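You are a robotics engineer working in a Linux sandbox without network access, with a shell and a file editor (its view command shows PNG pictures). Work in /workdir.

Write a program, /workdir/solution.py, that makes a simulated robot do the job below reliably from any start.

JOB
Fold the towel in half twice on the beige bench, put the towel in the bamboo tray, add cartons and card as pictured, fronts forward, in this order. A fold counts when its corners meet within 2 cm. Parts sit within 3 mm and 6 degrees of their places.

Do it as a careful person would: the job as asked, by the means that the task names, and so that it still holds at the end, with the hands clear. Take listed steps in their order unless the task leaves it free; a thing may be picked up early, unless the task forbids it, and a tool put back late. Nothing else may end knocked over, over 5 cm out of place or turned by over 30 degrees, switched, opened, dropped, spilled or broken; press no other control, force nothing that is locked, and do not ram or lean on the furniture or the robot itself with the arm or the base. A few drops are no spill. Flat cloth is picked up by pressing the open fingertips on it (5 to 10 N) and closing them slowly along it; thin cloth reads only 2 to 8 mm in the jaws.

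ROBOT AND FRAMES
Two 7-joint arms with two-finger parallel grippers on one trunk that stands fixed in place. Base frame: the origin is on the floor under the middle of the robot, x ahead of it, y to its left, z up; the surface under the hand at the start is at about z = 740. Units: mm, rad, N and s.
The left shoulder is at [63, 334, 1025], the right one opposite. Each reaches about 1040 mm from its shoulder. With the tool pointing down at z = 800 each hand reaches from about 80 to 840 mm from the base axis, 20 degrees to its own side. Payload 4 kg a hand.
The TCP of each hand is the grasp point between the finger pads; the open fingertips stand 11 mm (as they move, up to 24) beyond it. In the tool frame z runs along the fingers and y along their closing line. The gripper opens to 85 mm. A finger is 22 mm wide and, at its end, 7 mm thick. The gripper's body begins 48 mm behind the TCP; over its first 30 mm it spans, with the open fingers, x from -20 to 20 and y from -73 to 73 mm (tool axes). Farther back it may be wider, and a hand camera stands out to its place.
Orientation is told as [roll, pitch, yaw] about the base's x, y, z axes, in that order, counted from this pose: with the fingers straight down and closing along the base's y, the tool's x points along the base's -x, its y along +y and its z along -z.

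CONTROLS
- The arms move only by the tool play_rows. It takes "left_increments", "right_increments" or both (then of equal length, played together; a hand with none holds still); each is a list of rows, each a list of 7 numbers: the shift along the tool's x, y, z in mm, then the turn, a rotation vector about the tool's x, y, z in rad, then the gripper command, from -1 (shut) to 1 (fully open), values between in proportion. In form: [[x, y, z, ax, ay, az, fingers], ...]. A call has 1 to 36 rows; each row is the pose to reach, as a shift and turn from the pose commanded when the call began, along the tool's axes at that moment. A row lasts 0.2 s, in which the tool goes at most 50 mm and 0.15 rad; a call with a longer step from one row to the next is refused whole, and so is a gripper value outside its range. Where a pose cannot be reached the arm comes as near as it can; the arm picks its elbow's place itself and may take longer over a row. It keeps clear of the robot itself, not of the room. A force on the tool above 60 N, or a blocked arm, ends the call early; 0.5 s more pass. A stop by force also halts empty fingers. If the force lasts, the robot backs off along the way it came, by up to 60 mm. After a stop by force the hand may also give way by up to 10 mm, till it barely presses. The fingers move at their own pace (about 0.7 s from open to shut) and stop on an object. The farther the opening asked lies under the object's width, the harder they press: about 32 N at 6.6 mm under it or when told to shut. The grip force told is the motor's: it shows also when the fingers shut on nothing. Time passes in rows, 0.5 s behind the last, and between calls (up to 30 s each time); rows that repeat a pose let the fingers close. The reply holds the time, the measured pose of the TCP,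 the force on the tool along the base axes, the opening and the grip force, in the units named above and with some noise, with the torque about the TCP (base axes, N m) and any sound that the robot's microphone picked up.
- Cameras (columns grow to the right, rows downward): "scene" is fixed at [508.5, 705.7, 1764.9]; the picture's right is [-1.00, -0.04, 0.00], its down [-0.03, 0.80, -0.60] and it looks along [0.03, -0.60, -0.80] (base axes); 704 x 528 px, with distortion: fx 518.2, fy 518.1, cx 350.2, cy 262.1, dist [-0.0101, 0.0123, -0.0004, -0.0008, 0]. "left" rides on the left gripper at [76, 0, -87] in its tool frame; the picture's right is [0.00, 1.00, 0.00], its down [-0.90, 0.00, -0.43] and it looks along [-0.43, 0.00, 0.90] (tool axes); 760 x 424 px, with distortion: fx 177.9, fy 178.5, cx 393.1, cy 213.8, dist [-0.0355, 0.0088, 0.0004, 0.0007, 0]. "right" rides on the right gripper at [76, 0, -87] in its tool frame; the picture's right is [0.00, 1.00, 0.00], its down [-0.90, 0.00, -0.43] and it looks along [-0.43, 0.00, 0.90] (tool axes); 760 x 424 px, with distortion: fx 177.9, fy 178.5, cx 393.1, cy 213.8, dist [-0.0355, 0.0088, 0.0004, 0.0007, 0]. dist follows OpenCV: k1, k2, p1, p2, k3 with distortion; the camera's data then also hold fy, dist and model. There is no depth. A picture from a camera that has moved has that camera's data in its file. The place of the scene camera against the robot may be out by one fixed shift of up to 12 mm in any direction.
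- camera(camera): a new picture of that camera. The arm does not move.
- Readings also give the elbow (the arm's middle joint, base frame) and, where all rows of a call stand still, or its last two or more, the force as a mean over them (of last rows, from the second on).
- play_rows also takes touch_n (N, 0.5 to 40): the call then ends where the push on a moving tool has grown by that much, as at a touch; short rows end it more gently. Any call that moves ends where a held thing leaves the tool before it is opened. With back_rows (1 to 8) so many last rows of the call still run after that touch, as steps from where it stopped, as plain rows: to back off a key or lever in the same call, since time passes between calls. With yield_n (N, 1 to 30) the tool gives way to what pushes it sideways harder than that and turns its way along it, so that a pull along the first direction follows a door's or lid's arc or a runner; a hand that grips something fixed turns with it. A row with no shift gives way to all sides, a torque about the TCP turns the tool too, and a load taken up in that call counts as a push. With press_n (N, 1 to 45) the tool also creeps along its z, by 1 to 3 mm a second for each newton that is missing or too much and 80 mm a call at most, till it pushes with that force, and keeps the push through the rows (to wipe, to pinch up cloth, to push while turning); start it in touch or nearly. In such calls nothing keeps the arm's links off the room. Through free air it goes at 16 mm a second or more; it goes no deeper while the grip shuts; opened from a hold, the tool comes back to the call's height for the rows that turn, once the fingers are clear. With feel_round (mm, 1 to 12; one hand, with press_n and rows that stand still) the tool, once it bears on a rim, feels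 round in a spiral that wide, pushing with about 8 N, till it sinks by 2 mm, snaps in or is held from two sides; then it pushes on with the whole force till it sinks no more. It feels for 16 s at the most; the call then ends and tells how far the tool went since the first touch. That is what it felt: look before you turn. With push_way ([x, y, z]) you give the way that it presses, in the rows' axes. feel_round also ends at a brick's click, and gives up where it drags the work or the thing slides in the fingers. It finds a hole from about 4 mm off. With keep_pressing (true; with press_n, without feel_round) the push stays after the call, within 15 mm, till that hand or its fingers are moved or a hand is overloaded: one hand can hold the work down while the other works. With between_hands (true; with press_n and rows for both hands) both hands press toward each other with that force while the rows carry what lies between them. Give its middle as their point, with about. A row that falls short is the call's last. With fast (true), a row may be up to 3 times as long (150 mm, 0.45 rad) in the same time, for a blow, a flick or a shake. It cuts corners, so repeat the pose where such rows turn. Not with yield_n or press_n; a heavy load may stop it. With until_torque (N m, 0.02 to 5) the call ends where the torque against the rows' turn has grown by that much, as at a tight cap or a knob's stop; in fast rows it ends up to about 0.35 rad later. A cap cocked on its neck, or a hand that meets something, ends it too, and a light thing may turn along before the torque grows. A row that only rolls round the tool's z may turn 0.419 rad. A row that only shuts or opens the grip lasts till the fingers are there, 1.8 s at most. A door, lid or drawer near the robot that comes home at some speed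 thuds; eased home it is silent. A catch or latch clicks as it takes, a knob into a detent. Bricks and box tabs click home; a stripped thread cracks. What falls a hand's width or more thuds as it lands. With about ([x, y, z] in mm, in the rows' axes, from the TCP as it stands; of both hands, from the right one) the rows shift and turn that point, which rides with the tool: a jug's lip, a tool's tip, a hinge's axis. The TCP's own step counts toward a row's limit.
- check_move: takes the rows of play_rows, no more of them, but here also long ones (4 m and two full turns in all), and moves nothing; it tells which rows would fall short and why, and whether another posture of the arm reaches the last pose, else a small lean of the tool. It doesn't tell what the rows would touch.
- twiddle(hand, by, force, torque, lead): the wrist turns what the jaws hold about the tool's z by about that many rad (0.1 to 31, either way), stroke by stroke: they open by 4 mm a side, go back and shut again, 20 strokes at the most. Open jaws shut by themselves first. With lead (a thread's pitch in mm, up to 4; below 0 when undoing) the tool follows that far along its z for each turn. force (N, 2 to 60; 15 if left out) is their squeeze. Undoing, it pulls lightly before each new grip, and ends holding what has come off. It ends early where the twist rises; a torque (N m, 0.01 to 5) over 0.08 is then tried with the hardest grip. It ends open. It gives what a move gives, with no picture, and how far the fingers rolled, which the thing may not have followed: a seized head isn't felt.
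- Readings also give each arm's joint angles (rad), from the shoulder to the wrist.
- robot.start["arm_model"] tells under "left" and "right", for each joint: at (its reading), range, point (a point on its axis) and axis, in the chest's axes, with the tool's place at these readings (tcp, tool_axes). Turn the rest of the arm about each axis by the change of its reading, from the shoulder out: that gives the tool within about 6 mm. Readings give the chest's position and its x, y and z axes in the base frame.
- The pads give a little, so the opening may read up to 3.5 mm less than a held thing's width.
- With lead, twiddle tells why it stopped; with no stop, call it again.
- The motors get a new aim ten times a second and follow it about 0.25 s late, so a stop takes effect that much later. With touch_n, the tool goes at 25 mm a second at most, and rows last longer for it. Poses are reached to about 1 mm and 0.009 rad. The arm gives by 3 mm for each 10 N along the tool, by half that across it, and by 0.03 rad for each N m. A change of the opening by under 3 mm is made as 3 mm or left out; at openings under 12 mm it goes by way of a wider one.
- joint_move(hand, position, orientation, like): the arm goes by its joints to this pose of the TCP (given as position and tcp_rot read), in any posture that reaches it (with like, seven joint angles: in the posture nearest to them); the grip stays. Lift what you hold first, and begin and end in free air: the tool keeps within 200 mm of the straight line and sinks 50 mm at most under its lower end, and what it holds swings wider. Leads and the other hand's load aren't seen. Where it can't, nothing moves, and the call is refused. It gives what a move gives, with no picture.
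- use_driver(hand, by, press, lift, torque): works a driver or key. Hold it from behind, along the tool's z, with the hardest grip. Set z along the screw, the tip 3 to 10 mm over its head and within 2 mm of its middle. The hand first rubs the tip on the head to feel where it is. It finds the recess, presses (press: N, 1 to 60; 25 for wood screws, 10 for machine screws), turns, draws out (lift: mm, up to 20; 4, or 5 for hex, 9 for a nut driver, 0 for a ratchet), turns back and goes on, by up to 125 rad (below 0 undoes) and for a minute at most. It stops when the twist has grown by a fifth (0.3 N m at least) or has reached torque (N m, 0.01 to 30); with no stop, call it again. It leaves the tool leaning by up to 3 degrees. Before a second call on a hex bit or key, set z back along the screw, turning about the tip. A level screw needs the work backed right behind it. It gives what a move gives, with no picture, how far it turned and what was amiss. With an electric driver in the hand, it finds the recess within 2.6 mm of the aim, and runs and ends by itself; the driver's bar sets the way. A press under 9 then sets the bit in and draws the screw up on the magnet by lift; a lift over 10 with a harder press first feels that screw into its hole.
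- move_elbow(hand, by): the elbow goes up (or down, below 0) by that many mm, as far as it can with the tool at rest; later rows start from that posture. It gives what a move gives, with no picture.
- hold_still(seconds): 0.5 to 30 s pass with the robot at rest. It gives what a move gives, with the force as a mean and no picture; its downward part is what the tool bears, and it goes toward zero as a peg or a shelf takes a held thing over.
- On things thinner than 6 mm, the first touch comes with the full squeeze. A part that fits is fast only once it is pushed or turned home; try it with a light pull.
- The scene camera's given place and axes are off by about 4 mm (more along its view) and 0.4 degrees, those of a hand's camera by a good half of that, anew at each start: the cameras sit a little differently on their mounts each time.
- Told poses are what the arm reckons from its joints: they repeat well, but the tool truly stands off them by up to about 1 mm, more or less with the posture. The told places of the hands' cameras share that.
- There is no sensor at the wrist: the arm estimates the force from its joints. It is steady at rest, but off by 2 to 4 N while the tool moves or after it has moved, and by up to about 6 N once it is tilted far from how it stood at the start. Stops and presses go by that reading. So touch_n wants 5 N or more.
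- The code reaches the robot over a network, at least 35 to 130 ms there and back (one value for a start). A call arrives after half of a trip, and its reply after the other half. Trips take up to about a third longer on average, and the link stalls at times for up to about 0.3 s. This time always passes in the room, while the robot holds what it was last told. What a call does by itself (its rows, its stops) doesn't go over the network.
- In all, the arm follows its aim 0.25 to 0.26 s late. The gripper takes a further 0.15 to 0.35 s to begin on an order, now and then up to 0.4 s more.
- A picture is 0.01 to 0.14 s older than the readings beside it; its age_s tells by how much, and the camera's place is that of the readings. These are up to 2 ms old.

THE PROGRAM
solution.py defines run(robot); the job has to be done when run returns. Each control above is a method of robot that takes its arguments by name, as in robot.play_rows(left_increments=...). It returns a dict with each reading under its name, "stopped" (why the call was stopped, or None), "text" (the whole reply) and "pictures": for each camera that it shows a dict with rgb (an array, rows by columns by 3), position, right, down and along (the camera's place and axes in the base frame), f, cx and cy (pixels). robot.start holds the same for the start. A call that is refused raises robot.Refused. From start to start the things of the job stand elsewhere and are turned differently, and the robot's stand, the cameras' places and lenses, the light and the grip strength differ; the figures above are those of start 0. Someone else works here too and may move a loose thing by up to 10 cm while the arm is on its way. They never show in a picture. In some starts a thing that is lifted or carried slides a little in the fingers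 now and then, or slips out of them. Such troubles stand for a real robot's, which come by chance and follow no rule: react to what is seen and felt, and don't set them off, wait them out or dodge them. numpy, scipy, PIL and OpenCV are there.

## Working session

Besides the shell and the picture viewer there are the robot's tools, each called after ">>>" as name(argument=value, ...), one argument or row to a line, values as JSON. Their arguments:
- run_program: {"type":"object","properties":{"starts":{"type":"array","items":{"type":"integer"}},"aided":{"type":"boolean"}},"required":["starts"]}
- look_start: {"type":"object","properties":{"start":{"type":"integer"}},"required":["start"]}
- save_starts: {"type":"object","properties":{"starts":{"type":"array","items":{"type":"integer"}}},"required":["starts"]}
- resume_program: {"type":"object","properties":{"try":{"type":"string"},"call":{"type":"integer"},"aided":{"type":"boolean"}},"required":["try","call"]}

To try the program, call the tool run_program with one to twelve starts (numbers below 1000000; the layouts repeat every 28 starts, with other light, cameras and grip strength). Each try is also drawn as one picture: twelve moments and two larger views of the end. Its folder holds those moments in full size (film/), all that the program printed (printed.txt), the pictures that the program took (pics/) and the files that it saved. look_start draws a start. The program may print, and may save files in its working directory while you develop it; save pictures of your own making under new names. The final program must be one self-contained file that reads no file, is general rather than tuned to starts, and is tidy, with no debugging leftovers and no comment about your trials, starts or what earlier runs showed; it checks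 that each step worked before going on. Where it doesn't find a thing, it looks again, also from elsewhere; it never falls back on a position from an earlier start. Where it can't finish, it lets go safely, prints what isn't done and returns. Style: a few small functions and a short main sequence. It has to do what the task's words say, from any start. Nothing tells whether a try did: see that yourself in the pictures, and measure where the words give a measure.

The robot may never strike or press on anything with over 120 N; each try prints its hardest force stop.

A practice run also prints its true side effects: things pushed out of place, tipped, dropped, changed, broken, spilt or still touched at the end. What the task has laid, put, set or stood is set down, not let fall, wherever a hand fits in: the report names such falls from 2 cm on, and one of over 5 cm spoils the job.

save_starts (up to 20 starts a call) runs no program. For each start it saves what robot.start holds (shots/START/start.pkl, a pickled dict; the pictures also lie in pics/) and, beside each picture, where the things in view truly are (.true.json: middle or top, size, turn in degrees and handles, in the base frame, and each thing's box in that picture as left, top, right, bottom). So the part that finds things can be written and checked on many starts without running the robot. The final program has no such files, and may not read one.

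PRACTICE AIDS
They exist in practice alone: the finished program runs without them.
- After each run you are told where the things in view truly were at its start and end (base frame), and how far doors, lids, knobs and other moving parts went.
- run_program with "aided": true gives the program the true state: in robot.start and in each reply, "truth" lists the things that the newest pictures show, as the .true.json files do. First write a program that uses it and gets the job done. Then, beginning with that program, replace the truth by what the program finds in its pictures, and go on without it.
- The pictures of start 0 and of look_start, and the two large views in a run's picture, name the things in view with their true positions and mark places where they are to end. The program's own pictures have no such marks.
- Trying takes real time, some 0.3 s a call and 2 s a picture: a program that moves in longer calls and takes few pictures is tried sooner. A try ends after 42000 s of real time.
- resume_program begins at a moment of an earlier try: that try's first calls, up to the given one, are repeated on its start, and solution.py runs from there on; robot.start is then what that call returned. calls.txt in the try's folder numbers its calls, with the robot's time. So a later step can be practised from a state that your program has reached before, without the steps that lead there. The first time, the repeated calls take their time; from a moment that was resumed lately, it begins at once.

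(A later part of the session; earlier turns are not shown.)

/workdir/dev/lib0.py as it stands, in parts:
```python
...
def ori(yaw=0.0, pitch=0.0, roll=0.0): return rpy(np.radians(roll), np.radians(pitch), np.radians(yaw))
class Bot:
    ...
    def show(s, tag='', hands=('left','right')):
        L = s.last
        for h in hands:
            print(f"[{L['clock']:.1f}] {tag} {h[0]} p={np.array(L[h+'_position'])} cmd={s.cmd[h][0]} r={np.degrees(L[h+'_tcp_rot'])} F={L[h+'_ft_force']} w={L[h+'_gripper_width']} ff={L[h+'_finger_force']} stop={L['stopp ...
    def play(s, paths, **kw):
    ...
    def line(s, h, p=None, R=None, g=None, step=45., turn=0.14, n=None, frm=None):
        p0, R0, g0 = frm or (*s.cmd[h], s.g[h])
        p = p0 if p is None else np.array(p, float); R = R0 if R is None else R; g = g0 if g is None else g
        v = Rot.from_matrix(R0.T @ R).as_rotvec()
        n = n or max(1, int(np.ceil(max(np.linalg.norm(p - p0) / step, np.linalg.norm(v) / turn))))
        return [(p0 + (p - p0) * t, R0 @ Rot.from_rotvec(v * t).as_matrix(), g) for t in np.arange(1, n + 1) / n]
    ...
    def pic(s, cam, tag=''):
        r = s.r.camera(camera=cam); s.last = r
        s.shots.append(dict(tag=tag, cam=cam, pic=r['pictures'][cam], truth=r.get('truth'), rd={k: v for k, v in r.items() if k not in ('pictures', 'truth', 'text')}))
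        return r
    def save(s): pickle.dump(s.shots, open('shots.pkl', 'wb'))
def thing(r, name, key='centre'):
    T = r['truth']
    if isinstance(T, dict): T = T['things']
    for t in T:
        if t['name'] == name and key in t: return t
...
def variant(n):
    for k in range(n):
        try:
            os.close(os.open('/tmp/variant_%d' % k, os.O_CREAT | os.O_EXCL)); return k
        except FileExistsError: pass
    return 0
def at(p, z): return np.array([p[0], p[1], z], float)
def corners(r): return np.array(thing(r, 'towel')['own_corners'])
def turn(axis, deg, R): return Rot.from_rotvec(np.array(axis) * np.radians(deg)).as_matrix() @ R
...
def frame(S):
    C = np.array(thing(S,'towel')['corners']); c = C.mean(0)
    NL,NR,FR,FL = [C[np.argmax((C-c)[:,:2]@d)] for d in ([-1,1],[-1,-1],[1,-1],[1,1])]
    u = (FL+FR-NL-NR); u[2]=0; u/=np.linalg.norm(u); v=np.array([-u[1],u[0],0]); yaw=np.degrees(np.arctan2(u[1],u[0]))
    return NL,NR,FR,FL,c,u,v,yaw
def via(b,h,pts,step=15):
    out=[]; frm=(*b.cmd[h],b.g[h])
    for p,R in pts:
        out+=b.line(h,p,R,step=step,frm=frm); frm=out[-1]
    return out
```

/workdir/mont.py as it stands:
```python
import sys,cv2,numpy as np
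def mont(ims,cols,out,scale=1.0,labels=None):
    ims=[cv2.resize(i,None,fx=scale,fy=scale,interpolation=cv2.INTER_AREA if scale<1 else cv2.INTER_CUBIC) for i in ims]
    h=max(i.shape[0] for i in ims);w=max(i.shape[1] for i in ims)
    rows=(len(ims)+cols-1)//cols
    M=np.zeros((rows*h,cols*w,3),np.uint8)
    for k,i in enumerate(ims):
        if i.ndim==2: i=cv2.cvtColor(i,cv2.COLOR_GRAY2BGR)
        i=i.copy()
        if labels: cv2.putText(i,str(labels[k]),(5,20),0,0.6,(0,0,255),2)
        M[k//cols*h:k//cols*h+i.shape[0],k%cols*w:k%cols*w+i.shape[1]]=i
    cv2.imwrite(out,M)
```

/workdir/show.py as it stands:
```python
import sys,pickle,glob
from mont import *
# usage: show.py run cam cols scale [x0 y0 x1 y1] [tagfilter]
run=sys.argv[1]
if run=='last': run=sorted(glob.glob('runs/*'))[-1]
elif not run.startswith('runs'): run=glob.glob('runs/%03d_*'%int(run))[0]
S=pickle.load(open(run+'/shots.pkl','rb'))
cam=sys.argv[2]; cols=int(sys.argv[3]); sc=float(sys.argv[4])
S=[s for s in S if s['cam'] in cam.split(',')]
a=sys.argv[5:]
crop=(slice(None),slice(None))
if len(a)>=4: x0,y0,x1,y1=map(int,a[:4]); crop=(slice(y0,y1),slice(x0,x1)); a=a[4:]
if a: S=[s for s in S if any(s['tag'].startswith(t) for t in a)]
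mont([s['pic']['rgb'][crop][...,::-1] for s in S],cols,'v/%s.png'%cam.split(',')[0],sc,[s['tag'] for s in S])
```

>>> run_program(
  starts=[18,18],
  aided=true,
)

```text
start 18: the program ran to its end; ended at 54 s after 35 calls; force stops 0; side effects: none; picture: runs/007_start18/film.png
truly, at the start (base frame, mm): towel middle [516.0, 166.0, 743.0], its own corners [[350.0, 314.0, 745.0], [367.0, 0.0, 743.0], [684.0, 20.0, 743.0], [666.0, 332.0, 743.0]], 100% lying open; beige bench top [715.0, 70.0, 740.0], turned -90.0 degrees; bamboo tray top [473.0, -152.0, 745.0], turned -90.0 degrees; price card middle [388.0, -304.0, 776.0], turned -175.0 degrees; small cream carton middle [583.0, -331.0, 785.0], turned 16.0 degrees; large wash carton middle [489.0, -342.0, 807.0], turned 11.0 degrees; bamboo tray middle [494.0, -152.0, 755.0], turned -90.0 degrees; price card rest middle [388.0, -304.0, 751.0], turned -175.0 degrees; header card middle [715.0, -589.0, 841.0], turned 0.0 degrees; leaflet middle [869.0, -140.0, 873.0], turned -104.0 degrees; card rest middle [715.0, -610.0, 755.0], turned 0.0 degrees
truly, at the end (base frame, mm): towel middle [503.0, 109.0, 753.0], its own corners [[555.0, 216.0, 743.0], [568.0, 183.0, 743.0], [581.0, 161.0, 743.0], [566.0, 201.0, 749.0]], 28% lying open; beige bench top [715.0, 70.0, 740.0], turned -90.0 degrees; bamboo tray top [473.0, -152.0, 745.0], turned -90.0 degrees; price card middle [388.0, -304.0, 776.0], turned -175.0 degrees; small cream carton middle [583.0, -331.0, 785.0], turned 16.0 degrees; large wash carton middle [489.0, -342.0, 807.0], turned 11.0 degrees; bamboo tray middle [494.0, -152.0, 755.0], turned -90.0 degrees; price card rest middle [388.0, -304.0, 751.0], turned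 -175.0 degrees; header card middle [715.0, -589.0, 841.0], turned 0.0 degrees; leaflet middle [869.0, -140.0, 873.0], turned -104.0 degrees
.9  31.7 878.5] cmd=[413.9   33.35 882.  ] r=[ -0.11   0.29 -86.69] F=[-0.1, -0.3, 1.5] w=30.1 ff=0.1 stop=None
[[552. 329. 743.]
 [574.  12. 743.]
 [582.  10. 749.]
 [563. 327. 747.]]
{'name': 'towel', 'centre': [497.0, 165.0, 747.0], 'corners': [[416.0, 313.0, 768.0], [430.0, 7.0, 764.0], [582.0, 10.0, 749.0], [563.0, 327.0, 747.0]], 'top_z': 768.0, 'own_corners': [[552.0, 329.0, 743.0], [574.0, 12.0, 743.0], [582.0, 10.0, 749.0], [563.0, 327.0, 747.0]], 'lies_open': 0.5}
[34.3] press l p=[496.3 164.6 764.8] cmd=[496.3 164.6 764.8] r=[ 0.23 -0.11  3.09] F=[-1.1, 0.7, 6.8] w=60.5 ff=1.3 stop=None
[40.2] close l p=[497.2 163.1 770. ] cmd=[497.2 163.1 770. ] r=[ 0.   -0.11  2.81] F=[-0.1, -0.9, 7.2] w=8.3 ff=21.8 stop=None
[42.3] lift l p=[497.  166.  926.7] cmd=[497.75 164.25 930.  ] r=[0.11 0.11 2.92] F=[-0.1, 0.8, -1.2] w=8.0 ff=20.7 stop=None
[42.3] lift r p=[ 448.  -335.5  996.3] cmd=[ 450. -334. 1000.] r=[  0.    -0.23 -45.21] F=[0.7, -1.0, 1.4] w=30.1 ff=0.1 stop=None
[[552. 184. 743.]
 [571. 170. 769.]
 [577. 154. 771.]
 [564. 184. 763.]]
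[44.8] lay l p=[489.7 285.5 921.6] cmd=[490.94 284.06 925.  ] r=[0.   0.11 2.92] F=[-0.2, -1.2, -0.6] w=8.0 ff=20.7 stop=None
[[549. 279. 743.]
 [564. 291. 764.]
 [571. 277. 767.]
 [556. 306. 758.]]
[46.6] lay l p=[494.6 206.1 894.5] cmd=[495.48 204.19 898.  ] r=[0.23 0.11 2.92] F=[0.4, 0.1, -0.5] w=8.0 ff=20.9 stop=None
[[553. 271. 743.]
 [565. 232. 743.]
 [574. 208. 743.]
 [562. 258. 748.]]
[48.0] lay l p=[497.4 155.4 871.2] cmd=[498.32 154.27 875.  ] r=[0.23 0.17 2.92] F=[-0.9, 1.1, 0.1] w=8.0 ff=20.8 stop=None
[[554. 259. 743.]
 [566. 222. 743.]
 [577. 196. 743.]
 [563. 245. 749.]]
[50.4] lay l p=[503.4  56.2 786.1] cmd=[503.99  54.43 790.  ] r=[0.23 0.11 2.92] F=[-0.3, -1.0, 0.5] w=8.0 ff=20.6 stop=None
[[555. 215. 743.]
 [568. 183. 743.]
 [581. 160. 743.]
 [565. 201. 749.]]
[52.2] open l p=[503.3  56.2 786.4] cmd=[503.99  54.43 790.  ] r=[0.23 0.11 2.92] F=[-0.4, -0.2, -0.6] w=40.0 ff=0.0 stop=None
[52.2] open r p=[ 448.  -335.5  996.3] cmd=[ 450. -334. 1000.] r=[  0.    -0.23 -45.21] F=[0.4, -0.9, 1.1] w=30.1 ff=0.1 stop=None
[[555. 216. 743.]
 [568. 183. 743.]
 [581. 161. 743.]
 [566. 201. 749.]]
{'name': 'towel', 'centre': [503.0, 109.0, 753.0], 'corners': [[420.0, 189.0, 765.0], [435.0, 30.0, 756.0], [589.0, 34.0, 756.0], [555.0, 216.0, 743.0]], 'top_z': 778.0, 'own_corners': [[555.0, 216.0, 743.0], [568.0, 183.0, 743.0], [581.0, 161.0, 743.0], [566.0, 201.0, 749.0]], 'lies_open': 0.28}
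413.2512652873993
```

```bash
cd /workdir; ls runs; for d in $(ls -d runs/* | tail -2); do cat $d/printed.txt | sed 's/cmd=[^]]*]//' | tr -d '\n' | sed 's/\[\([0-9]*\.[0-9]\)\] /\n[\1] /g' | grep -v 'above\|open \|lay r\|arc r'; echo; done
```

```text
003_start13
004_start13
005_start18
006_start18
007_start18
/workdir/runs/006_start18 0
[6.4] press l p=[510.  293.3 765.2]  r=[ 0.    0.   93.51] F=[-1.6, -0.6, 7.2] w=45.4 ff=0.5 stop=None
[6.4] press r p=[524.5  40.2 765.3]  r=[  0.11   0.23 -86.57] F=[-1.3, -0.9, 6.7] w=45.4 ff=0.1 stop=None
[10.7] close l p=[510.4 292.6 767.4]  r=[-0.4   0.17 93.56] F=[-0.9, -0.4, 8.1] w=5.1 ff=19.8 stop=None
[10.7] close r p=[524.9  41.3 767.7]  r=[  0.4    0.11 -86.4 ] F=[-0.4, -0.7, 7.1] w=4.8 ff=30.2 stop=None
[13.1] lift l p=[510.6 293.3 927.4]  r=[-0.17  0.11 93.68] F=[0.2, 0.0, -0.8] w=4.8 ff=18.9 stop=None
[13.1] lift r p=[523.8  38.7 926.5]  r=[  0.11   0.   -86.52] F=[-0.4, -0.5, 1.1] w=4.5 ff=30.9 stop=None[[483. 318. 763.] [504.   2. 766.] [516.  -2. 768.] [514. 317. 759.]]
[14.5] lift l p=[570.8 296.7 926.1]  r=[-0.11  0.11 93.68] F=[-0.1, -0.5, -0.1] w=4.8 ff=17.9 stop=None
[14.5] lift r p=[583.7  42.3 925.1]  r=[  0.11   0.   -86.4 ] F=[0.3, -0.2, 2.6] w=4.5 ff=30.5 stop=None
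[16.1] lay l p=[529.6 294.1 896.4]  r=[ 0.4  -0.4  93.16] F=[0.0, -0.5, -0.3] w=4.8 ff=18.1 stop=None
[18.3] lay l p=[469.3 291.1 847.1]  r=[-9.4   0.   93.28] F=[-0.6, -0.7, -0.1] w=4.8 ff=18.3 stop=None
[20.5] lay l p=[418.9 288.2 800.5]  r=[-23.84   0.    93.39] F=[1.0, 0.5, 0.6] w=3.8 ff=30.4 stop=None
[28.5] up l p=[369.4 284.9 906. ]  r=[-24.01  -0.11  93.28] F=[0.5, 0.7, 0.8] w=30.1 ff=0.0 stop=None
[28.5] up r p=[375.1  29.8 899.8]  r=[ 25.5   -0.29 -86.92] F=[-0.7, 1.1, -0.2] w=30.4 ff=0.2 stop=None[[500. 317. 748.] [538.   2. 743.] [564.   2. 746.] [505. 312. 743.]]{'name': 'towel', 'centre': [486.0, 158.0, 750.0], 'corners': [[415.0, 312.0, 768.0], [414.0, 1.0, 754.0], [564.0, 2.0, 746.0], [529.0, 316.0, 750.0]], 'top_z': 768.0, 'own_corners': [[500.0, 317.0, 748.0], [538.0, 2.0, 743.0], [564.0, 2.0, 746.0], [505.0, 312.0, 743.0]], 'lies_open': 0.43}
[36.2] press l p=[402.7 258.4 874.1]  r=[-19.54  -2.18  77.23] F=[-0.2, 0.0, 0.2] w=60.2 ff=0.1 stop=None
[37.8] close l p=[404.  257.4 868.1]  r=[-19.48  -2.18  77.06] F=[0.6, 0.9, 0.3] w=47.4 ff=0.1 stop=None
[39.8] lift l p=[408.1 250.2 871.6]  r=[-19.88  -2.35  77.18] F=[0.1, 0.3, -1.0] w=0.0 ff=24.5 stop=None
[39.8] lift r p=[ 477.9 -332.9 1009.1]  r=[ -3.27   2.58 -45.21] F=[0.7, -0.2, 1.6] w=30.4 ff=0.0 stop=None[[500. 317. 748.] [538.   2. 743.] [564.   2. 746.] [505. 312. 743.]]
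[40.6] lay l p=[407.4 250.  871.7]  r=[-19.71  -2.81  76.66] F=[-0.3, 0.9, 0.8] w=0.0 ff=25.3 stop=None[[500. 317. 748.] [538.   2. 743.] [564.   2. 746.] [505. 312. 743.]]
[42.4] lay l p=[380.6 258.3 830.2]  r=[-19.71  -2.86  76.72] F=[0.2, 0.9, 0.2] w=0.0 ff=24.7 stop=None[[500. 317. 748.] [538.   2. 743.] [564.   2. 746.] [505. 312. 743.]]
[43.2] lay l p=[378.2 258.9 825.1]  r=[-20.4   -2.58  76.78] F=[-0.2, -0.5, 0.5] w=0.0 ff=25.0 stop=None[[500. 317. 748.] [538.   2. 743.] [564.   2. 746.] [505. 312. 743.]]
[44.0] lay l p=[378.2 258.8 825.2]  r=[-20.4   -2.58  76.78] F=[-0.2, -0.6, 0.4] w=0.0 ff=24.7 stop=None[[500. 317. 748.] [538.   2. 743.] [564.   2. 746.] [505. 312. 743.]]

variant 0 Sun Dec 27 21:39:12 2026
[6.2] press l p=[510. 293. 765.]  r=[-0.06  0.   93.33] F=[-2.6, -0.7, 7.7] w=45.4 ff=0.9 stop=None
[6.2] press r p=[524.6  39.8 765.4]  r=[  0.    -0.11 -86.4 ] F=[-0.2, -1.2, 7.5] w=45.4 ff=0.6 stop=None
[15.7] close l p=[510.9 293.  767.5]  r=[-0.11  0.   93.68] F=[-0.4, -0.4, 6.8] w=6.4 ff=7.3 stop=None
[15.7] close r p=[524.8  41.2 767.9]  r=[  0.11  -0.11 -86.4 ] F=[0.0, -1.6, 7.0] w=3.8 ff=30.6 stop=None
[19.1] lift l p=[659.  301.9 915.3]  r=[-14.78   0.    93.39] F=[0.5, 0.5, -0.5] w=6.1 ff=5.5 stop=None
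[19.1] lift r p=[672.7  47.4 916.1]  r=[ 14.9    0.11 -86.8 ] F=[-0.5, 0.2, 0.7] w=3.8 ff=31.2 stop=None
[20.8] lay l p=[578.3 297.3 895. ]  r=[-15.07   0.    93.33] F=[0.4, 0.3, 0.0] w=6.1 ff=5.7 stop=None
[22.2] lay l p=[528.5 294.4 871.8]  r=[-15.13   0.    93.39] F=[0.5, -0.5, 0.9] w=6.1 ff=5.7 stop=None
[24.8] lay l p=[418.2 288.9 778.7]  r=[-10.08   0.    93.39] F=[-0.9, -0.2, 0.3] w=6.1 ff=5.6 stop=None
[28.2] up l p=[398.7 286.8 879.8]  r=[ 0.11 -0.11 93.11] F=[-0.8, 0.3, 1.1] w=30.1 ff=0.2 stop=None
[28.2] up r p=[412.9  31.7 878.5]  r=[ -0.11   0.29 -86.69] F=[-0.1, -0.3, 1.5] w=30.1 ff=0.1 stop=None[[552. 329. 743.] [574.  12. 743.] [582.  10. 749.] [563. 327. 747.]]{'name': 'towel', 'centre': [497.0, 165.0, 747.0], 'corners': [[416.0, 313.0, 768.0], [430.0, 7.0, 764.0], [582.0, 10.0, 749.0], [563.0, 327.0, 747.0]], 'top_z': 768.0, 'own_corners': [[552.0, 329.0, 743.0], [574.0, 12.0, 743.0], [582.0, 10.0, 749.0], [563.0, 327.0, 747.0]], 'lies_open': 0.5}
[34.3] press l p=[496.3 164.6 764.8]  r=[ 0.23 -0.11  3.09] F=[-1.1, 0.7, 6.8] w=60.5 ff=1.3 stop=None
[40.2] close l p=[497.2 163.1 770. ]  r=[ 0.   -0.11  2.81] F=[-0.1, -0.9, 7.2] w=8.3 ff=21.8 stop=None
[42.3] lift l p=[497.  166.  926.7]  r=[0.11 0.11 2.92] F=[-0.1, 0.8, -1.2] w=8.0 ff=20.7 stop=None
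[42.3] lift r p=[ 448.  -335.5  996.3]  r=[  0.    -0.23 -45.21] F=[0.7, -1.0, 1.4] w=30.1 ff=0.1 stop=None[[552. 184. 743.] [571. 170. 769.] [577. 154. 771.] [564. 184. 763.]]
[44.8] lay l p=[489.7 285.5 921.6]  r=[0.   0.11 2.92] F=[-0.2, -1.2, -0.6] w=8.0 ff=20.7 stop=None[[549. 279. 743.] [564. 291. 764.] [571. 277. 767.] [556. 306. 758.]]
[46.6] lay l p=[494.6 206.1 894.5]  r=[0.23 0.11 2.92] F=[0.4, 0.1, -0.5] w=8.0 ff=20.9 stop=None[[553. 271. 743.] [565. 232. 743.] [574. 208. 743.] [562. 258. 748.]]
[48.0] lay l p=[497.4 155.4 871.2]  r=[0.23 0.17 2.92] F=[-0.9, 1.1, 0.1] w=8.0 ff=20.8 stop=None[[554. 259. 743.] [566. 222. 743.] [577. 196. 743.] [563. 245. 749.]]
[50.4] lay l p=[503.4  56.2 786.1]  r=[0.23 0.11 2.92] F=[-0.3, -1.0, 0.5] w=8.0 ff=20.6 stop=None[[555. 215. 743.] [568. 183. 743.] [581. 160. 743.] [565. 201. 749.]]
```

```bash
cd /workdir; python3 show.py last scene 4 1.5 100 130 420 400; python3 show.py last left 3 0.85
```

```text
(no output)
```

View /workdir/v/scene.png

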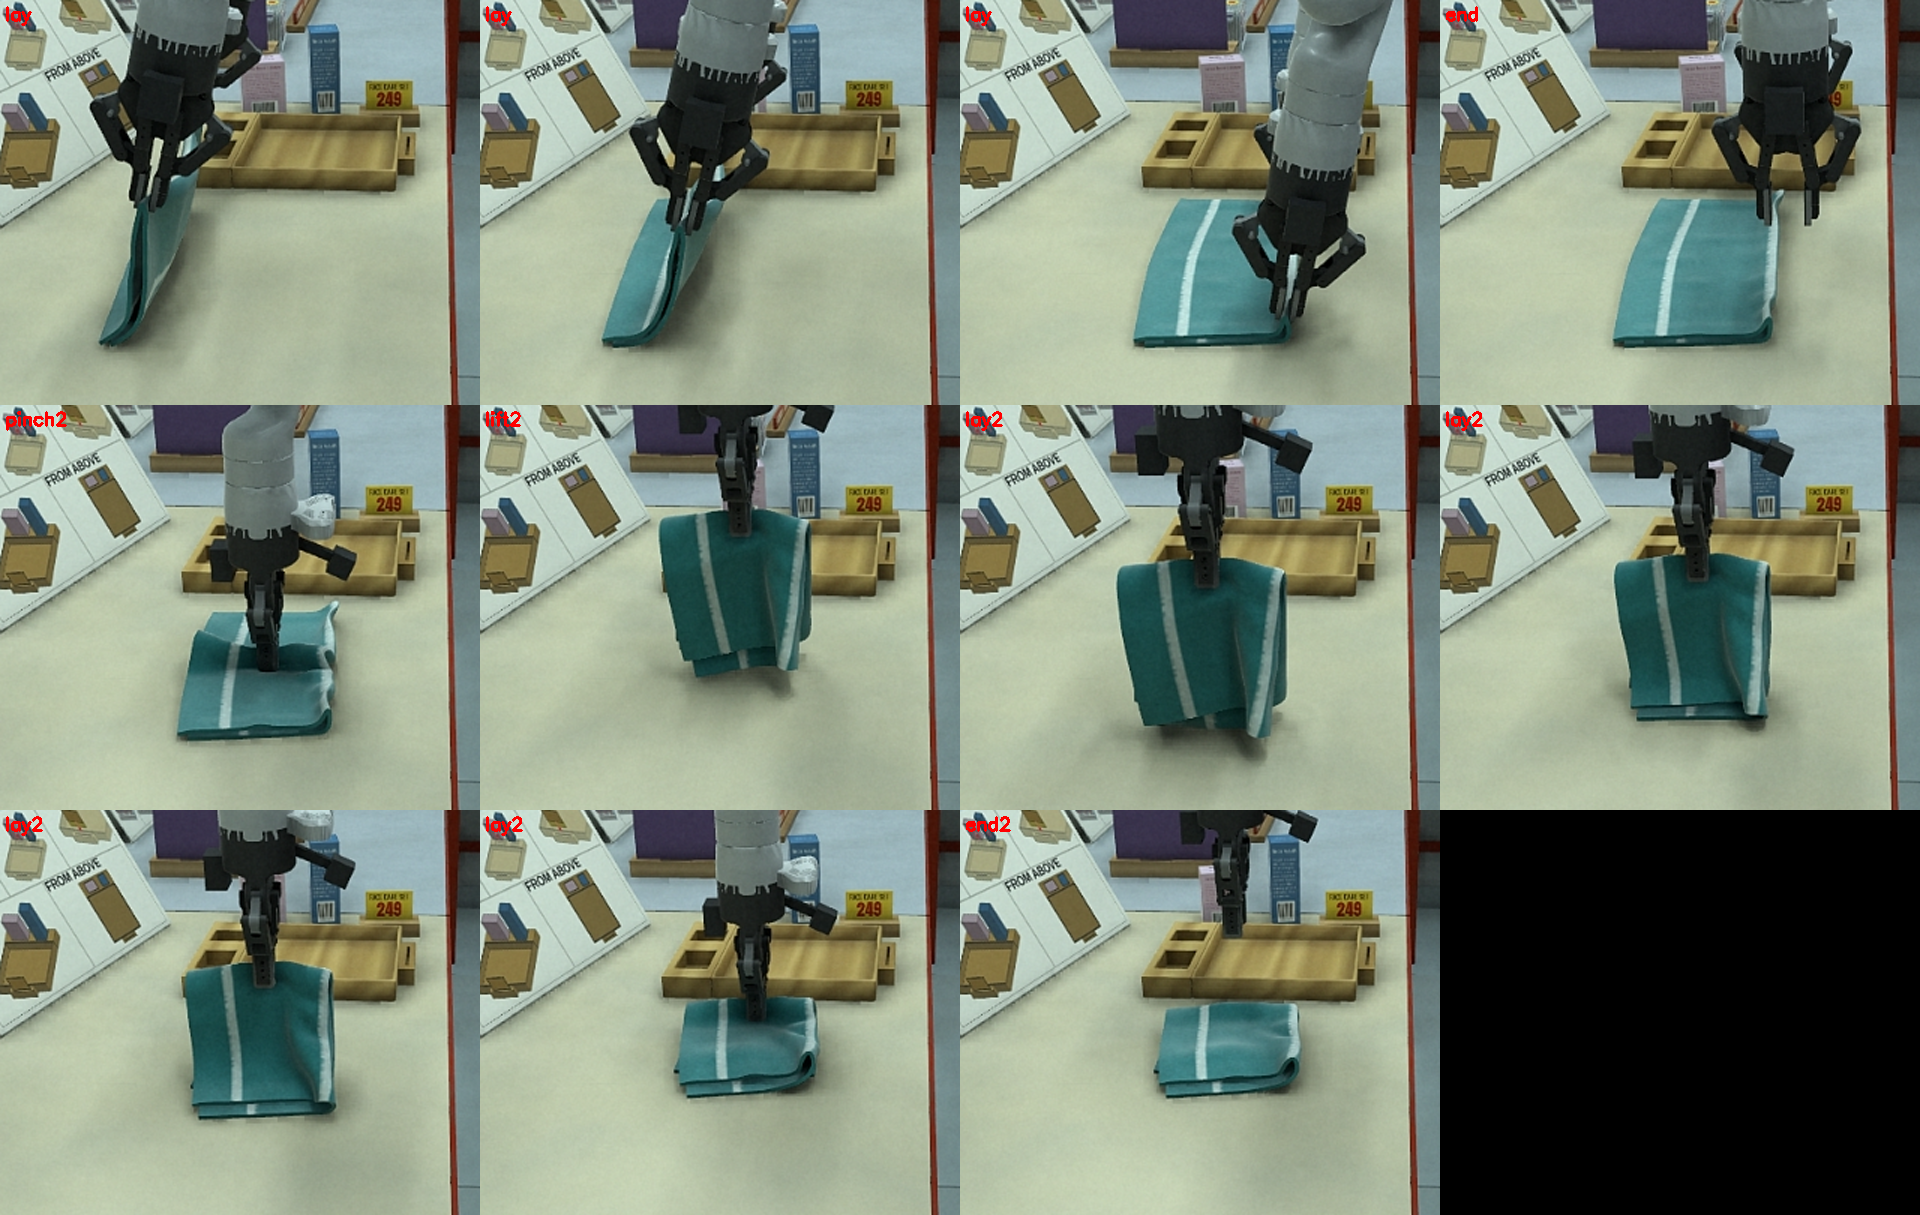

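View /workdir/v/left.png

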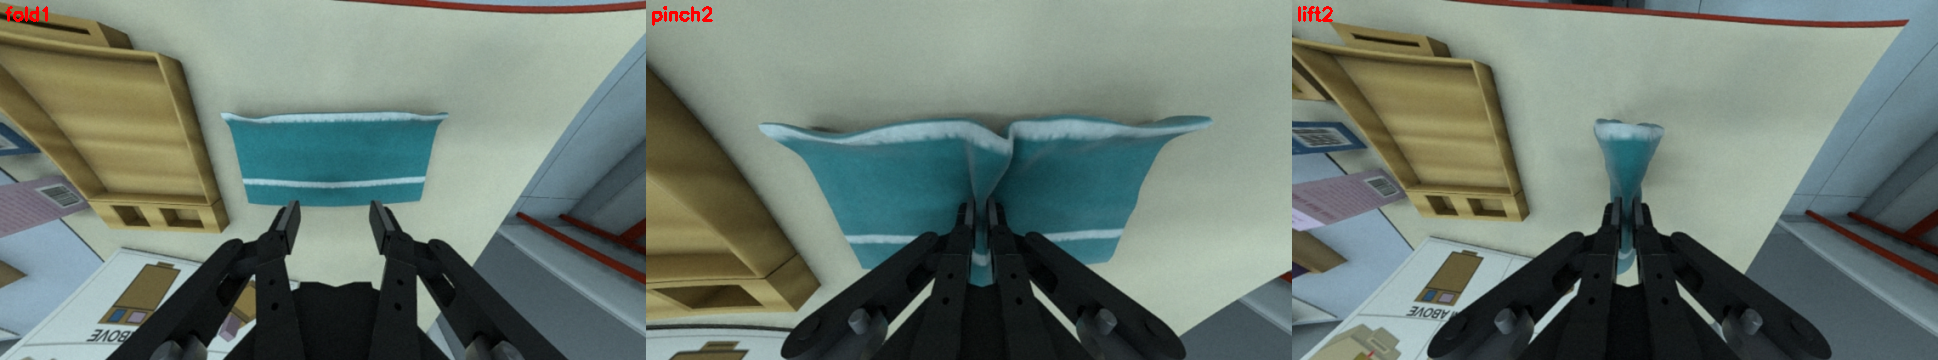

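```bash
cd /workdir; cat runs/007_start18/calls.txt | head -24 | tr '\n' ';'; rm -f /tmp/variant_*
cat > dev/e5.py <<'E'
def run(robot):
    t00=time.time()
    b = Bot(robot); S = robot.start; V=variant(4); print('variant',V,time.ctime())
    yaw=3.4; u=np.array([np.cos(np.radians(yaw)),np.sin(np.radians(yaw)),0]); v=np.array([-u[1],u[0],0])
    R={'left':ori(yaw+90),'right':ori(yaw-90)}
    for h in H: b.g[h]=0
    P={h:b.cmd[h][0].copy() for h in H}
    def rep(tag):
        b.pic('scene',tag); T=thing(b.last,'towel'); print(tag,corners(b.last).tolist(),T['top_z'],T['corners'])
    if V==0:
        b.play({h:b.line(h,g=30,n=1) for h in H}); 
        b.play({h:b.line(h,at(P[h]+u*5,805),R[h],step=30) for h in H}); rep('open')
        b.play({h:via(b,h,[(at(P[h]+u*20,800),R[h]),(at(P[h]+u*20,776),R[h]),(at(P[h]-u*10,772),R[h]),(at(P[h]-u*25,770),R[h])],10) for h in H}); b.show('brush'); rep('brush')
        b.play({h:b.line(h,at(P[h]-u*20,850),R[h],step=30) for h in H}); rep('end')
    if V==1:
        b.play({h:b.line(h,at(P[h]+u*90,772),turn(v,-45,R[h]),step=10) for h in H}) if 0 else None
    b.save(); print(time.time()-t00)
E
cat dev/lib0.py dev/e5.py > solution.py
```

```text
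1 3.1 s play_rows;2 4.4 s play_rows;3 6.2 s play_rows;4 15.7 s play_rows;5 19.1 s play_rows;6 20.8 s play_rows;7 20.9 s camera;8 22.2 s play_rows;9 22.3 s camera;10 24.8 s play_rows;11 24.9 s camera;12 26.6 s play_rows;13 28.2 s play_rows;14 28.2 s camera;15 31.2 s play_rows;16 31.2 s camera;17 32.5 s play_rows;18 34.3 s play_rows;19 40.2 s play_rows;20 40.3 s camera;21 40.3 s camera;22 42.3 s play_rows;23 42.4 s camera;24 42.4 s camera;
```

```bash
cd /workdir; rm -f /tmp/variant_*
cat >> dev/lib0.py <<'E'
def pinch(b,P,R,W,z,F=7,shift=None,dg=6):
    b.play({h:b.line(h,at(P[h],z),R[h],W) for h in P}); 
    b.play({h:b.line(h,n=5) for h in P},press_n=F); b.show('press',P)
    gs=list(np.linspace(W,14,int(np.ceil((W-14)/dg))+1)[1:])+[0,0]
    b.play({h:[(b.cmd[h][0]+(shift[h]*(W-max(g,4))/2 if shift else 0),b.cmd[h][1],g) for g in gs] for h in P},press_n=F); b.show('close',P)
def rep(b,tag,cam='scene'):
    b.pic(cam,tag); T=thing(b.last,'towel')
    if T: print(tag,np.array(T['own_corners'],int).tolist(),'top',T['top_z'],'out',np.array(T['corners'],int).tolist())
def show(s, tag='', hands=('left','right')):
    L = s.last
    print(f"[{L['clock']:.1f}] {tag}", ' | '.join(f"{h[0]} p={np.round(L[h+'_position'],1).tolist()} e={np.round(np.array(L[h+'_position'])-s.cmd[h][0]).astype(int).tolist()} F={L[h+'_ft_force']} w={L[h+'_gripper_width']} ff={L[h+'_finger_force']}" for h in hands).replace(', ',','), L['stopped'] or '')
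Bot.show=show
E
cat > dev/e5.py <<'E'
def run(robot):
    t00=time.time()
    b = Bot(robot); S = robot.start; V=variant(4); print('variant',V,time.ctime())
    NL,NR,FR,FL,c,u,v,yaw=frame(S)
    if V<3:
        W=(32,45,32)[V]; T=(32,32,0)[V]
        P={'left':(NL+FL)/2-v*30,'right':(NR+FR)/2+v*30}
        R={'left':ori(yaw+90),'right':ori(yaw-90)}
        b.play({h:b.line(h,at(P[h],900),R[h],W) for h in H})
        pinch(b,P,R,W,770)
        s0=205 if T else 150
        b.play({h:via(b,h,[(at(P[h],930),R[h]),(at(P[h]+u*s0,918),turn(v,-max(T,12),R[h]))],30) for h in H}); b.show('lift')
        b.play({h:via(b,h,[(at(P[h]+u*(s0-s),z),turn(v,-t,R[h])) for s,z,t in [(70,896,T),(110,875,T),(225,776,T)]],15) for h in H}); b.show('lay'); rep(b,'lay')
        P={h:b.cmd[h][0].copy() for h in H}
        b.play({h:b.line(h,g=30,n=1) for h in H}); b.show('open')
        if V==2:
            b.play({h:b.line(h,at(P[h]+u*5,805),R[h],step=30) for h in H}); rep(b,'open')
            b.play({h:via(b,h,[(at(P[h]+u*25,800),R[h]),(at(P[h]+u*25,776),R[h]),(at(P[h]-u*5,772),R[h]),(at(P[h]-u*25,770),R[h])],10) for h in H}); b.show('brush'); rep(b,'brush')
        b.play({h:b.line(h,b.cmd[h][0]+[0,0,100]-u*20,R[h],step=30) for h in H})
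    else:
        W=32
        P={'left':NL-u*4-v*(W/2+8),'right':NR-u*4+v*(W/2+8)}
        R0=ori(yaw); R={h:turn(v,-0,R0) for h in H}
        b.play({h:b.line(h,at(P[h],900),R[h],W) for h in H}); b.show('above')
        sh={'left':-v,'right':v}
        pinch(b,P,R,W,770,shift=sh)
        P={h:P[h]+sh[h]*(W-4)/2 for h in H}
        b.pic('left','pinch')
        L=318
        def arc(h,t): return at(P[h]+u*L/2*(1-np.cos(t)),775+ (L/2-15)*np.sin(t))
        for t0,t1 in ((0.2,1.57),(1.57,2.95)):
            b.play({h:[(arc(h,t),turn(v,5*t/3,R0),0) for t in np.linspace(t0,t1,9)] for h in H}); b.show('arc')
            rep(b,'arc')
        b.play({h:b.line(h,g=30,n=1) for h in H}); b.show('open')
        b.play({h:b.line(h,b.cmd[h][0]+[0,0,100],R0,step=30) for h in H}); b.show('up')
    rep(b,'end'); b.pic('left','end')
    b.save(); print(time.time()-t00)
E
cat dev/lib0.py dev/e5.py > solution.py
```

```text
(no output)
```

>>> run_program(
  starts=[18,46,74,102],
  aided=true,
)

```text
start 18: the program ran to its end; ended at 24 s after 11 calls; force stops 0; side effects: none; picture: runs/008_start18/film.png
truly, at the start (base frame, mm): towel middle [516.0, 166.0, 743.0], its own corners [[350.0, 314.0, 745.0], [367.0, 0.0, 743.0], [684.0, 20.0, 743.0], [666.0, 332.0, 743.0]], 100% lying open; beige bench top [715.0, 70.0, 740.0], turned -90.0 degrees; bamboo tray top [473.0, -152.0, 745.0], turned -90.0 degrees; price card middle [388.0, -304.0, 776.0], turned -175.0 degrees; small cream carton middle [583.0, -331.0, 785.0], turned 16.0 degrees; large wash carton middle [489.0, -342.0, 807.0], turned 11.0 degrees; bamboo tray middle [494.0, -152.0, 755.0], turned -90.0 degrees; price card rest middle [388.0, -304.0, 751.0], turned -175.0 degrees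; header card middle [715.0, -589.0, 841.0], turned 0.0 degrees; leaflet middle [869.0, -140.0, 873.0], turned -104.0 degrees; card rest middle [715.0, -610.0, 755.0], turned 0.0 degrees
truly, at the end (base frame, mm): towel middle [579.0, 169.0, 746.0], its own corners [[638.0, 333.0, 743.0], [660.0, 15.0, 743.0], [665.0, 16.0, 749.0], [647.0, 333.0, 748.0]], 51% lying open; beige bench top [715.0, 70.0, 740.0], turned -90.0 degrees; bamboo tray top [473.0, -152.0, 745.0], turned -90.0 degrees; price card middle [388.0, -304.0, 776.0], turned -175.0 degrees; large wash carton middle [489.0, -342.0, 807.0], turned 11.0 degrees; bamboo tray middle [494.0, -152.0, 755.0], turned -90.0 degrees; price card rest middle [388.0, -304.0, 751.0], turned -175.0 degrees; leaflet middle [869.0, -140.0, 873.0], turned -104.0 degrees
variant 0 Sun Dec 27 21:49:49 2026
[5.7] press l p=[510.1,293.6,766.5] e=[0,0,0] F=[-1.2,0.5,7.7] w=32.0 ff=0.2 | r p=[524.4,39.9,767.0] e=[0,0,0] F=[-0.4,-1.5,5.8] w=32.0 ff=0.1 
[12.8] close l p=[510.9,293.0,767.4] e=[0,0,0] F=[0.3,0.4,6.3] w=5.8 ff=5.3 | r p=[524.2,40.2,767.7] e=[0,0,0] F=[0.2,-0.2,6.8] w=5.1 ff=4.9 
[16.1] lift l p=[714.4,305.7,914.2] e=[0,0,-4] F=[0.5,-0.8,0.0] w=5.1 ff=5.1 | r p=[727.8,52.3,914.1] e=[-1,0,-4] F=[0.1,1.1,-0.5] w=5.1 ff=5.4 
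[20.7] lay l p=[488.3,292.3,772.8] e=[-2,0,-3] F=[0.9,0.1,1.3] w=5.1 ff=4.2 | r p=[504.0,38.0,772.5] e=[0,-1,-4] F=[0.0,-0.1,0.8] w=5.1 ff=5.2 
lay [[638, 333, 743], [660, 15, 743], [664, 16, 749], [646, 333, 748]] top 761.0 out [[493, 322, 761], [511, 7, 760], [664, 16, 749], [646, 333, 748]]
[22.1] open l p=[488.3,292.3,772.7] e=[-2,0,-3] F=[0.8,0.4,1.1] w=30.1 ff=0.0 | r p=[503.9,37.9,772.4] e=[0,-1,-4] F=[-0.2,-0.2,0.6] w=30.1 ff=0.0 
end [[638, 333, 743], [660, 15, 743], [665, 16, 749], [647, 333, 748]] top 763.0 out [[489, 322, 756], [509, 8, 759], [665, 16, 749], [647, 333, 748]]
124.1213002204895

start 46: the program ran to its end; ended at 28 s after 15 calls; force stops 0; side effects: none; picture: runs/008_start46/film.png
truly, at the start (base frame, mm): towel middle [516.0, 166.0, 743.0], its own corners [[350.0, 314.0, 745.0], [367.0, 0.0, 743.0], [684.0, 20.0, 743.0], [665.0, 332.0, 743.0]], 100% lying open; beige bench top [715.0, 70.0, 740.0], turned -90.0 degrees; bamboo tray top [473.0, -152.0, 745.0], turned -90.0 degrees; price card middle [388.0, -304.0, 776.0], turned -175.0 degrees; small cream carton middle [583.0, -331.0, 785.0], turned 16.0 degrees; large wash carton middle [489.0, -341.0, 807.0], turned 11.0 degrees; price card rest middle [388.0, -304.0, 751.0], turned -175.0 degrees; bamboo tray middle [494.0, -152.0, 755.0], turned -90.0 degrees
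truly, at the end (base frame, mm): towel middle [467.0, 163.0, 746.0], its own corners [[527.0, 327.0, 743.0], [547.0, 8.0, 743.0], [554.0, 10.0, 750.0], [535.0, 326.0, 748.0]], 51% lying open; beige bench top [715.0, 70.0, 740.0], turned -90.0 degrees; price card middle [388.0, -304.0, 776.0], turned -175.0 degrees; small cream carton middle [583.0, -331.0, 785.0], turned 16.0 degrees; bamboo tray middle [494.0, -152.0, 755.0], turned -90.0 degrees; price card rest middle [388.0, -304.0, 751.0], turned -175.0 degrees
variant 2 Sun Dec 27 21:49:50 2026
[5.9] press l p=[509.9,292.8,766.7] e=[0,0,0] F=[-0.9,-1.2,6.8] w=31.6 ff=0.9 | r p=[523.9,40.4,766.3] e=[0,0,0] F=[-0.4,-1.9,7.0] w=32.0 ff=0.4 
[13.8] close l p=[510.9,293.1,767.2] e=[0,0,0] F=[0.2,-0.9,6.4] w=4.1 ff=33.0 | r p=[524.0,41.8,767.0] e=[0,0,0] F=[0.3,-1.9,6.8] w=5.4 ff=5.0 
[16.8] lift l p=[658.1,302.6,912.4] e=[-1,1,-6] F=[0.1,-0.5,0.2] w=4.1 ff=32.5 | r p=[672.9,47.4,909.9] e=[-1,-2,-8] F=[0.5,-2.1,0.0] w=5.1 ff=4.6 
[21.3] lay l p=[433.0,288.4,773.4] e=[-1,0,-3] F=[2.3,0.0,2.7] w=4.1 ff=32.2 | r p=[448.2,33.9,771.3] e=[-1,-2,-5] F=[0.7,-1.1,2.7] w=5.1 ff=4.2 
lay [[568, 329, 743], [588, 10, 743], [596, 12, 750], [577, 328, 747]] top 761.0 out [[426, 317, 749], [446, 3, 759], [596, 12, 750], [577, 328, 747]]
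[22.6] open l p=[433.2,288.4,771.8] e=[-1,0,-4] F=[1.0,0.3,0.7] w=29.9 ff=0.1 | r p=[447.6,33.8,770.4] e=[-1,-2,-6] F=[0.1,-1.0,1.3] w=30.3 ff=0.0 
open [[579, 328, 743], [599, 12, 743], [606, 15, 750], [587, 327, 747]] top 761.0 out [[429, 319, 755], [449, 3, 760], [606, 15, 750], [587, 327, 747]]
[26.6] brush l p=[410.1,287.1,769.0] e=[1,0,-1] F=[2.3,2.1,8.6] w=30.3 ff=0.7 | r p=[424.9,33.4,768.9] e=[1,-1,-1] F=[1.8,-2.4,8.2] w=30.9 ff=0.8 
brush [[531, 327, 743], [551, 8, 743], [558, 10, 750], [539, 326, 748]] top 753.0 out [[382, 314, 748], [402, 1, 744], [558, 10, 750], [539, 326, 748]]
end [[527, 327, 743], [547, 8, 743], [554, 10, 750], [535, 326, 748]] top 754.0 out [[377, 315, 754], [397, -1, 754], [554, 10, 750], [535, 326, 748]]
159.77074575424194

start 74: the program ran to its end; ended at 27 s after 11 calls; force stops 0; side effects: none; picture: runs/008_start74/film.png
truly, at the start (base frame, mm): towel middle [516.0, 166.0, 743.0], its own corners [[350.0, 314.0, 745.0], [367.0, 0.0, 743.0], [684.0, 20.0, 743.0], [665.0, 332.0, 743.0]], 100% lying open; beige bench top [715.0, 70.0, 740.0], turned -90.0 degrees; bamboo tray top [473.0, -152.0, 745.0], turned -90.0 degrees; price card middle [388.0, -304.0, 776.0], turned -175.0 degrees; small cream carton middle [583.0, -331.0, 785.0], turned 16.0 degrees; large wash carton middle [489.0, -341.0, 807.0], turned 11.0 degrees; price card rest middle [388.0, -304.0, 751.0], turned -175.0 degrees; bamboo tray middle [494.0, -152.0, 755.0], turned -90.0 degrees; header card middle [715.0, -589.0, 841.0], turned 0.0 degrees; card rest middle [715.0, -610.0, 755.0], turned 0.0 degrees; leaflet middle [869.0, -140.0, 873.0], turned -104.0 degrees
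truly, at the end (base frame, mm): towel middle [576.0, 171.0, 746.0], its own corners [[632.0, 337.0, 743.0], [655.0, 19.0, 743.0], [663.0, 17.0, 749.0], [637.0, 334.0, 748.0]], 50% lying open; beige bench top [715.0, 70.0, 740.0], turned -90.0 degrees; bamboo tray top [473.0, -152.0, 745.0], turned -90.0 degrees; price card middle [388.0, -304.0, 776.0], turned -175.0 degrees; small cream carton middle [583.0, -331.0, 785.0], turned 16.0 degrees; bamboo tray middle [494.0, -152.0, 755.0], turned -90.0 degrees; price card rest middle [388.0, -304.0, 751.0], turned -175.0 degrees; leaflet middle [869.0, -140.0, 873.0], turned -104.0 degrees
variant 1 Sun Dec 27 21:49:50 2026
[6.2] press l p=[509.4,293.2,765.6] e=[0,0,0] F=[-0.1,0.0,6.6] w=45.7 ff=0.6 | r p=[524.5,40.5,765.3] e=[0,0,0] F=[-2.6,-1.5,6.8] w=45.7 ff=0.8 
[14.6] close l p=[509.8,291.9,768.5] e=[0,0,0] F=[-0.7,-0.8,7.1] w=6.5 ff=9.1 | r p=[524.6,41.6,768.0] e=[0,0,0] F=[0.2,1.5,7.0] w=6.5 ff=7.2 
[17.9] lift l p=[713.3,307.2,916.0] e=[-1,2,-2] F=[-0.2,-0.8,-0.3] w=4.3 ff=30.2 | r p=[729.0,52.1,912.7] e=[1,0,-5] F=[-0.6,-1.4,0.0] w=5.8 ff=4.8 
[22.5] lay l p=[488.6,293.0,773.7] e=[-1,1,-2] F=[0.5,0.6,2.1] w=4.3 ff=29.4 | r p=[503.4,36.4,771.8] e=[0,-2,-4] F=[-0.3,-1.0,-0.4] w=5.8 ff=5.7 
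lay [[632, 337, 743], [655, 19, 743], [663, 17, 749], [637, 334, 748]] top 766.0 out [[491, 318, 766], [505, 14, 754], [663, 17, 749], [637, 334, 748]]
[24.1] open l p=[488.8,292.9,773.5] e=[-1,1,-2] F=[-0.2,0.1,0.7] w=30.2 ff=0.1 | r p=[502.5,36.4,771.3] e=[-1,-2,-5] F=[0.3,-1.0,-1.5] w=29.5 ff=0.1 
end [[632, 337, 743], [655, 19, 743], [663, 17, 749], [637, 334, 748]] top 766.0 out [[489, 319, 765], [505, 10, 753], [663, 17, 749], [637, 334, 748]]
195.93942594528198

start 102: the program ran to its end; ended at 16 s after 13 calls; force stops 0; side effects: none; picture: runs/008_start102/film.png
truly, at the start (base frame, mm): towel middle [516.0, 166.0, 743.0], its own corners [[350.0, 314.0, 745.0], [367.0, 0.0, 743.0], [684.0, 20.0, 743.0], [665.0, 332.0, 743.0]], 100% lying open; beige bench top [715.0, 70.0, 740.0], turned -90.0 degrees; bamboo tray top [473.0, -152.0, 745.0], turned -90.0 degrees; price card middle [388.0, -304.0, 776.0], turned -175.0 degrees; small cream carton middle [583.0, -331.0, 785.0], turned 16.0 degrees; large wash carton middle [489.0, -341.0, 807.0], turned 11.0 degrees; price card rest middle [388.0, -304.0, 751.0], turned -175.0 degrees; bamboo tray middle [494.0, -152.0, 755.0], turned -90.0 degrees; header card middle [715.0, -589.0, 841.0], turned 0.0 degrees
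truly, at the end (base frame, mm): towel middle [618.0, 172.0, 748.0], its own corners [[606.0, 325.0, 755.0], [633.0, 12.0, 755.0], [675.0, 17.0, 743.0], [659.0, 332.0, 743.0]], 42% lying open; beige bench top [715.0, 70.0, 740.0], turned -90.0 degrees; bamboo tray top [473.0, -152.0, 745.0], turned -90.0 degrees; small cream carton middle [583.0, -331.0, 785.0], turned 16.0 degrees; large wash carton middle [489.0, -341.0, 807.0], turned 11.0 degrees; bamboo tray middle [494.0, -152.0, 755.0], turned -90.0 degrees; leaflet middle [869.0, -140.0, 873.0], turned -104.0 degrees
variant 3 Sun Dec 27 21:49:51 2026
[3.1] above l p=[348.0,289.6,900.3] e=[1,0,0] F=[-1.2,1.0,1.2] w=31.5 ff=0.1 | r p=[361.8,23.0,900.2] e=[0,-1,0] F=[-1.0,-0.6,-1.3] w=31.5 ff=0.0 
[5.8] press l p=[347.8,289.8,766.5] e=[0,0,0] F=[-1.1,-0.9,4.9] w=31.5 ff=0.0 | r p=[362.3,23.9,765.6] e=[0,0,0] F=[-1.0,-0.2,8.0] w=31.9 ff=0.3 
[7.4] close l p=[348.4,276.3,766.8] e=[0,0,0] F=[-0.3,1.7,6.0] w=4.8 ff=8.1 | r p=[362.4,36.7,766.6] e=[0,0,0] F=[-0.7,-1.2,7.6] w=4.4 ff=7.2 
[9.8] arc l p=[507.1,284.5,915.6] e=[0,-1,-3] F=[-2.6,-0.1,0.5] w=4.4 ff=7.4 | r p=[518.9,47.4,914.1] e=[0,0,-5] F=[-0.6,0.7,-3.1] w=4.4 ff=6.9 
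arc [[507, 290, 878], [523, 40, 878], [675, 17, 743], [659, 332, 743]] top 901.0 out [[510, 324, 763], [524, 8, 764], [675, 17, 743], [659, 332, 743]]
[12.2] arc l p=[643.2,292.3,844.6] e=[-20,-2,42] F=[-1.7,0.9,0.5] w=4.4 ff=7.9 | r p=[648.1,55.1,848.3] e=[-27,-2,46] F=[-0.5,-0.2,-1.5] w=4.4 ff=7.0 
arc [[642, 297, 807], [652, 47, 813], [675, 17, 743], [659, 332, 743]] top 834.0 out [[540, 328, 744], [556, 8, 744], [675, 17, 743], [659, 332, 743]]
[14.3] open l p=[643.2,292.3,844.8] e=[-20,-2,42] F=[-1.6,0.9,0.4] w=30.4 ff=0.1 | r p=[647.6,55.4,848.4] e=[-28,-1,46] F=[-0.8,-1.4,-0.4] w=30.4 ff=0.0 
[16.0] up l p=[642.6,292.4,945.4] e=[-20,-2,43] F=[-1.0,0.2,0.6] w=30.4 ff=0.1 | r p=[646.8,54.6,948.1] e=[-28,-2,46] F=[-0.8,0.0,-2.4] w=30.4 ff=0.2 
end [[606, 325, 755], [633, 12, 755], [675, 17, 743], [659, 332, 743]] top 765.0 out [[540, 328, 744], [556, 8, 744], [685, 17, 748], [663, 334, 753]]
69.88685607910156
```

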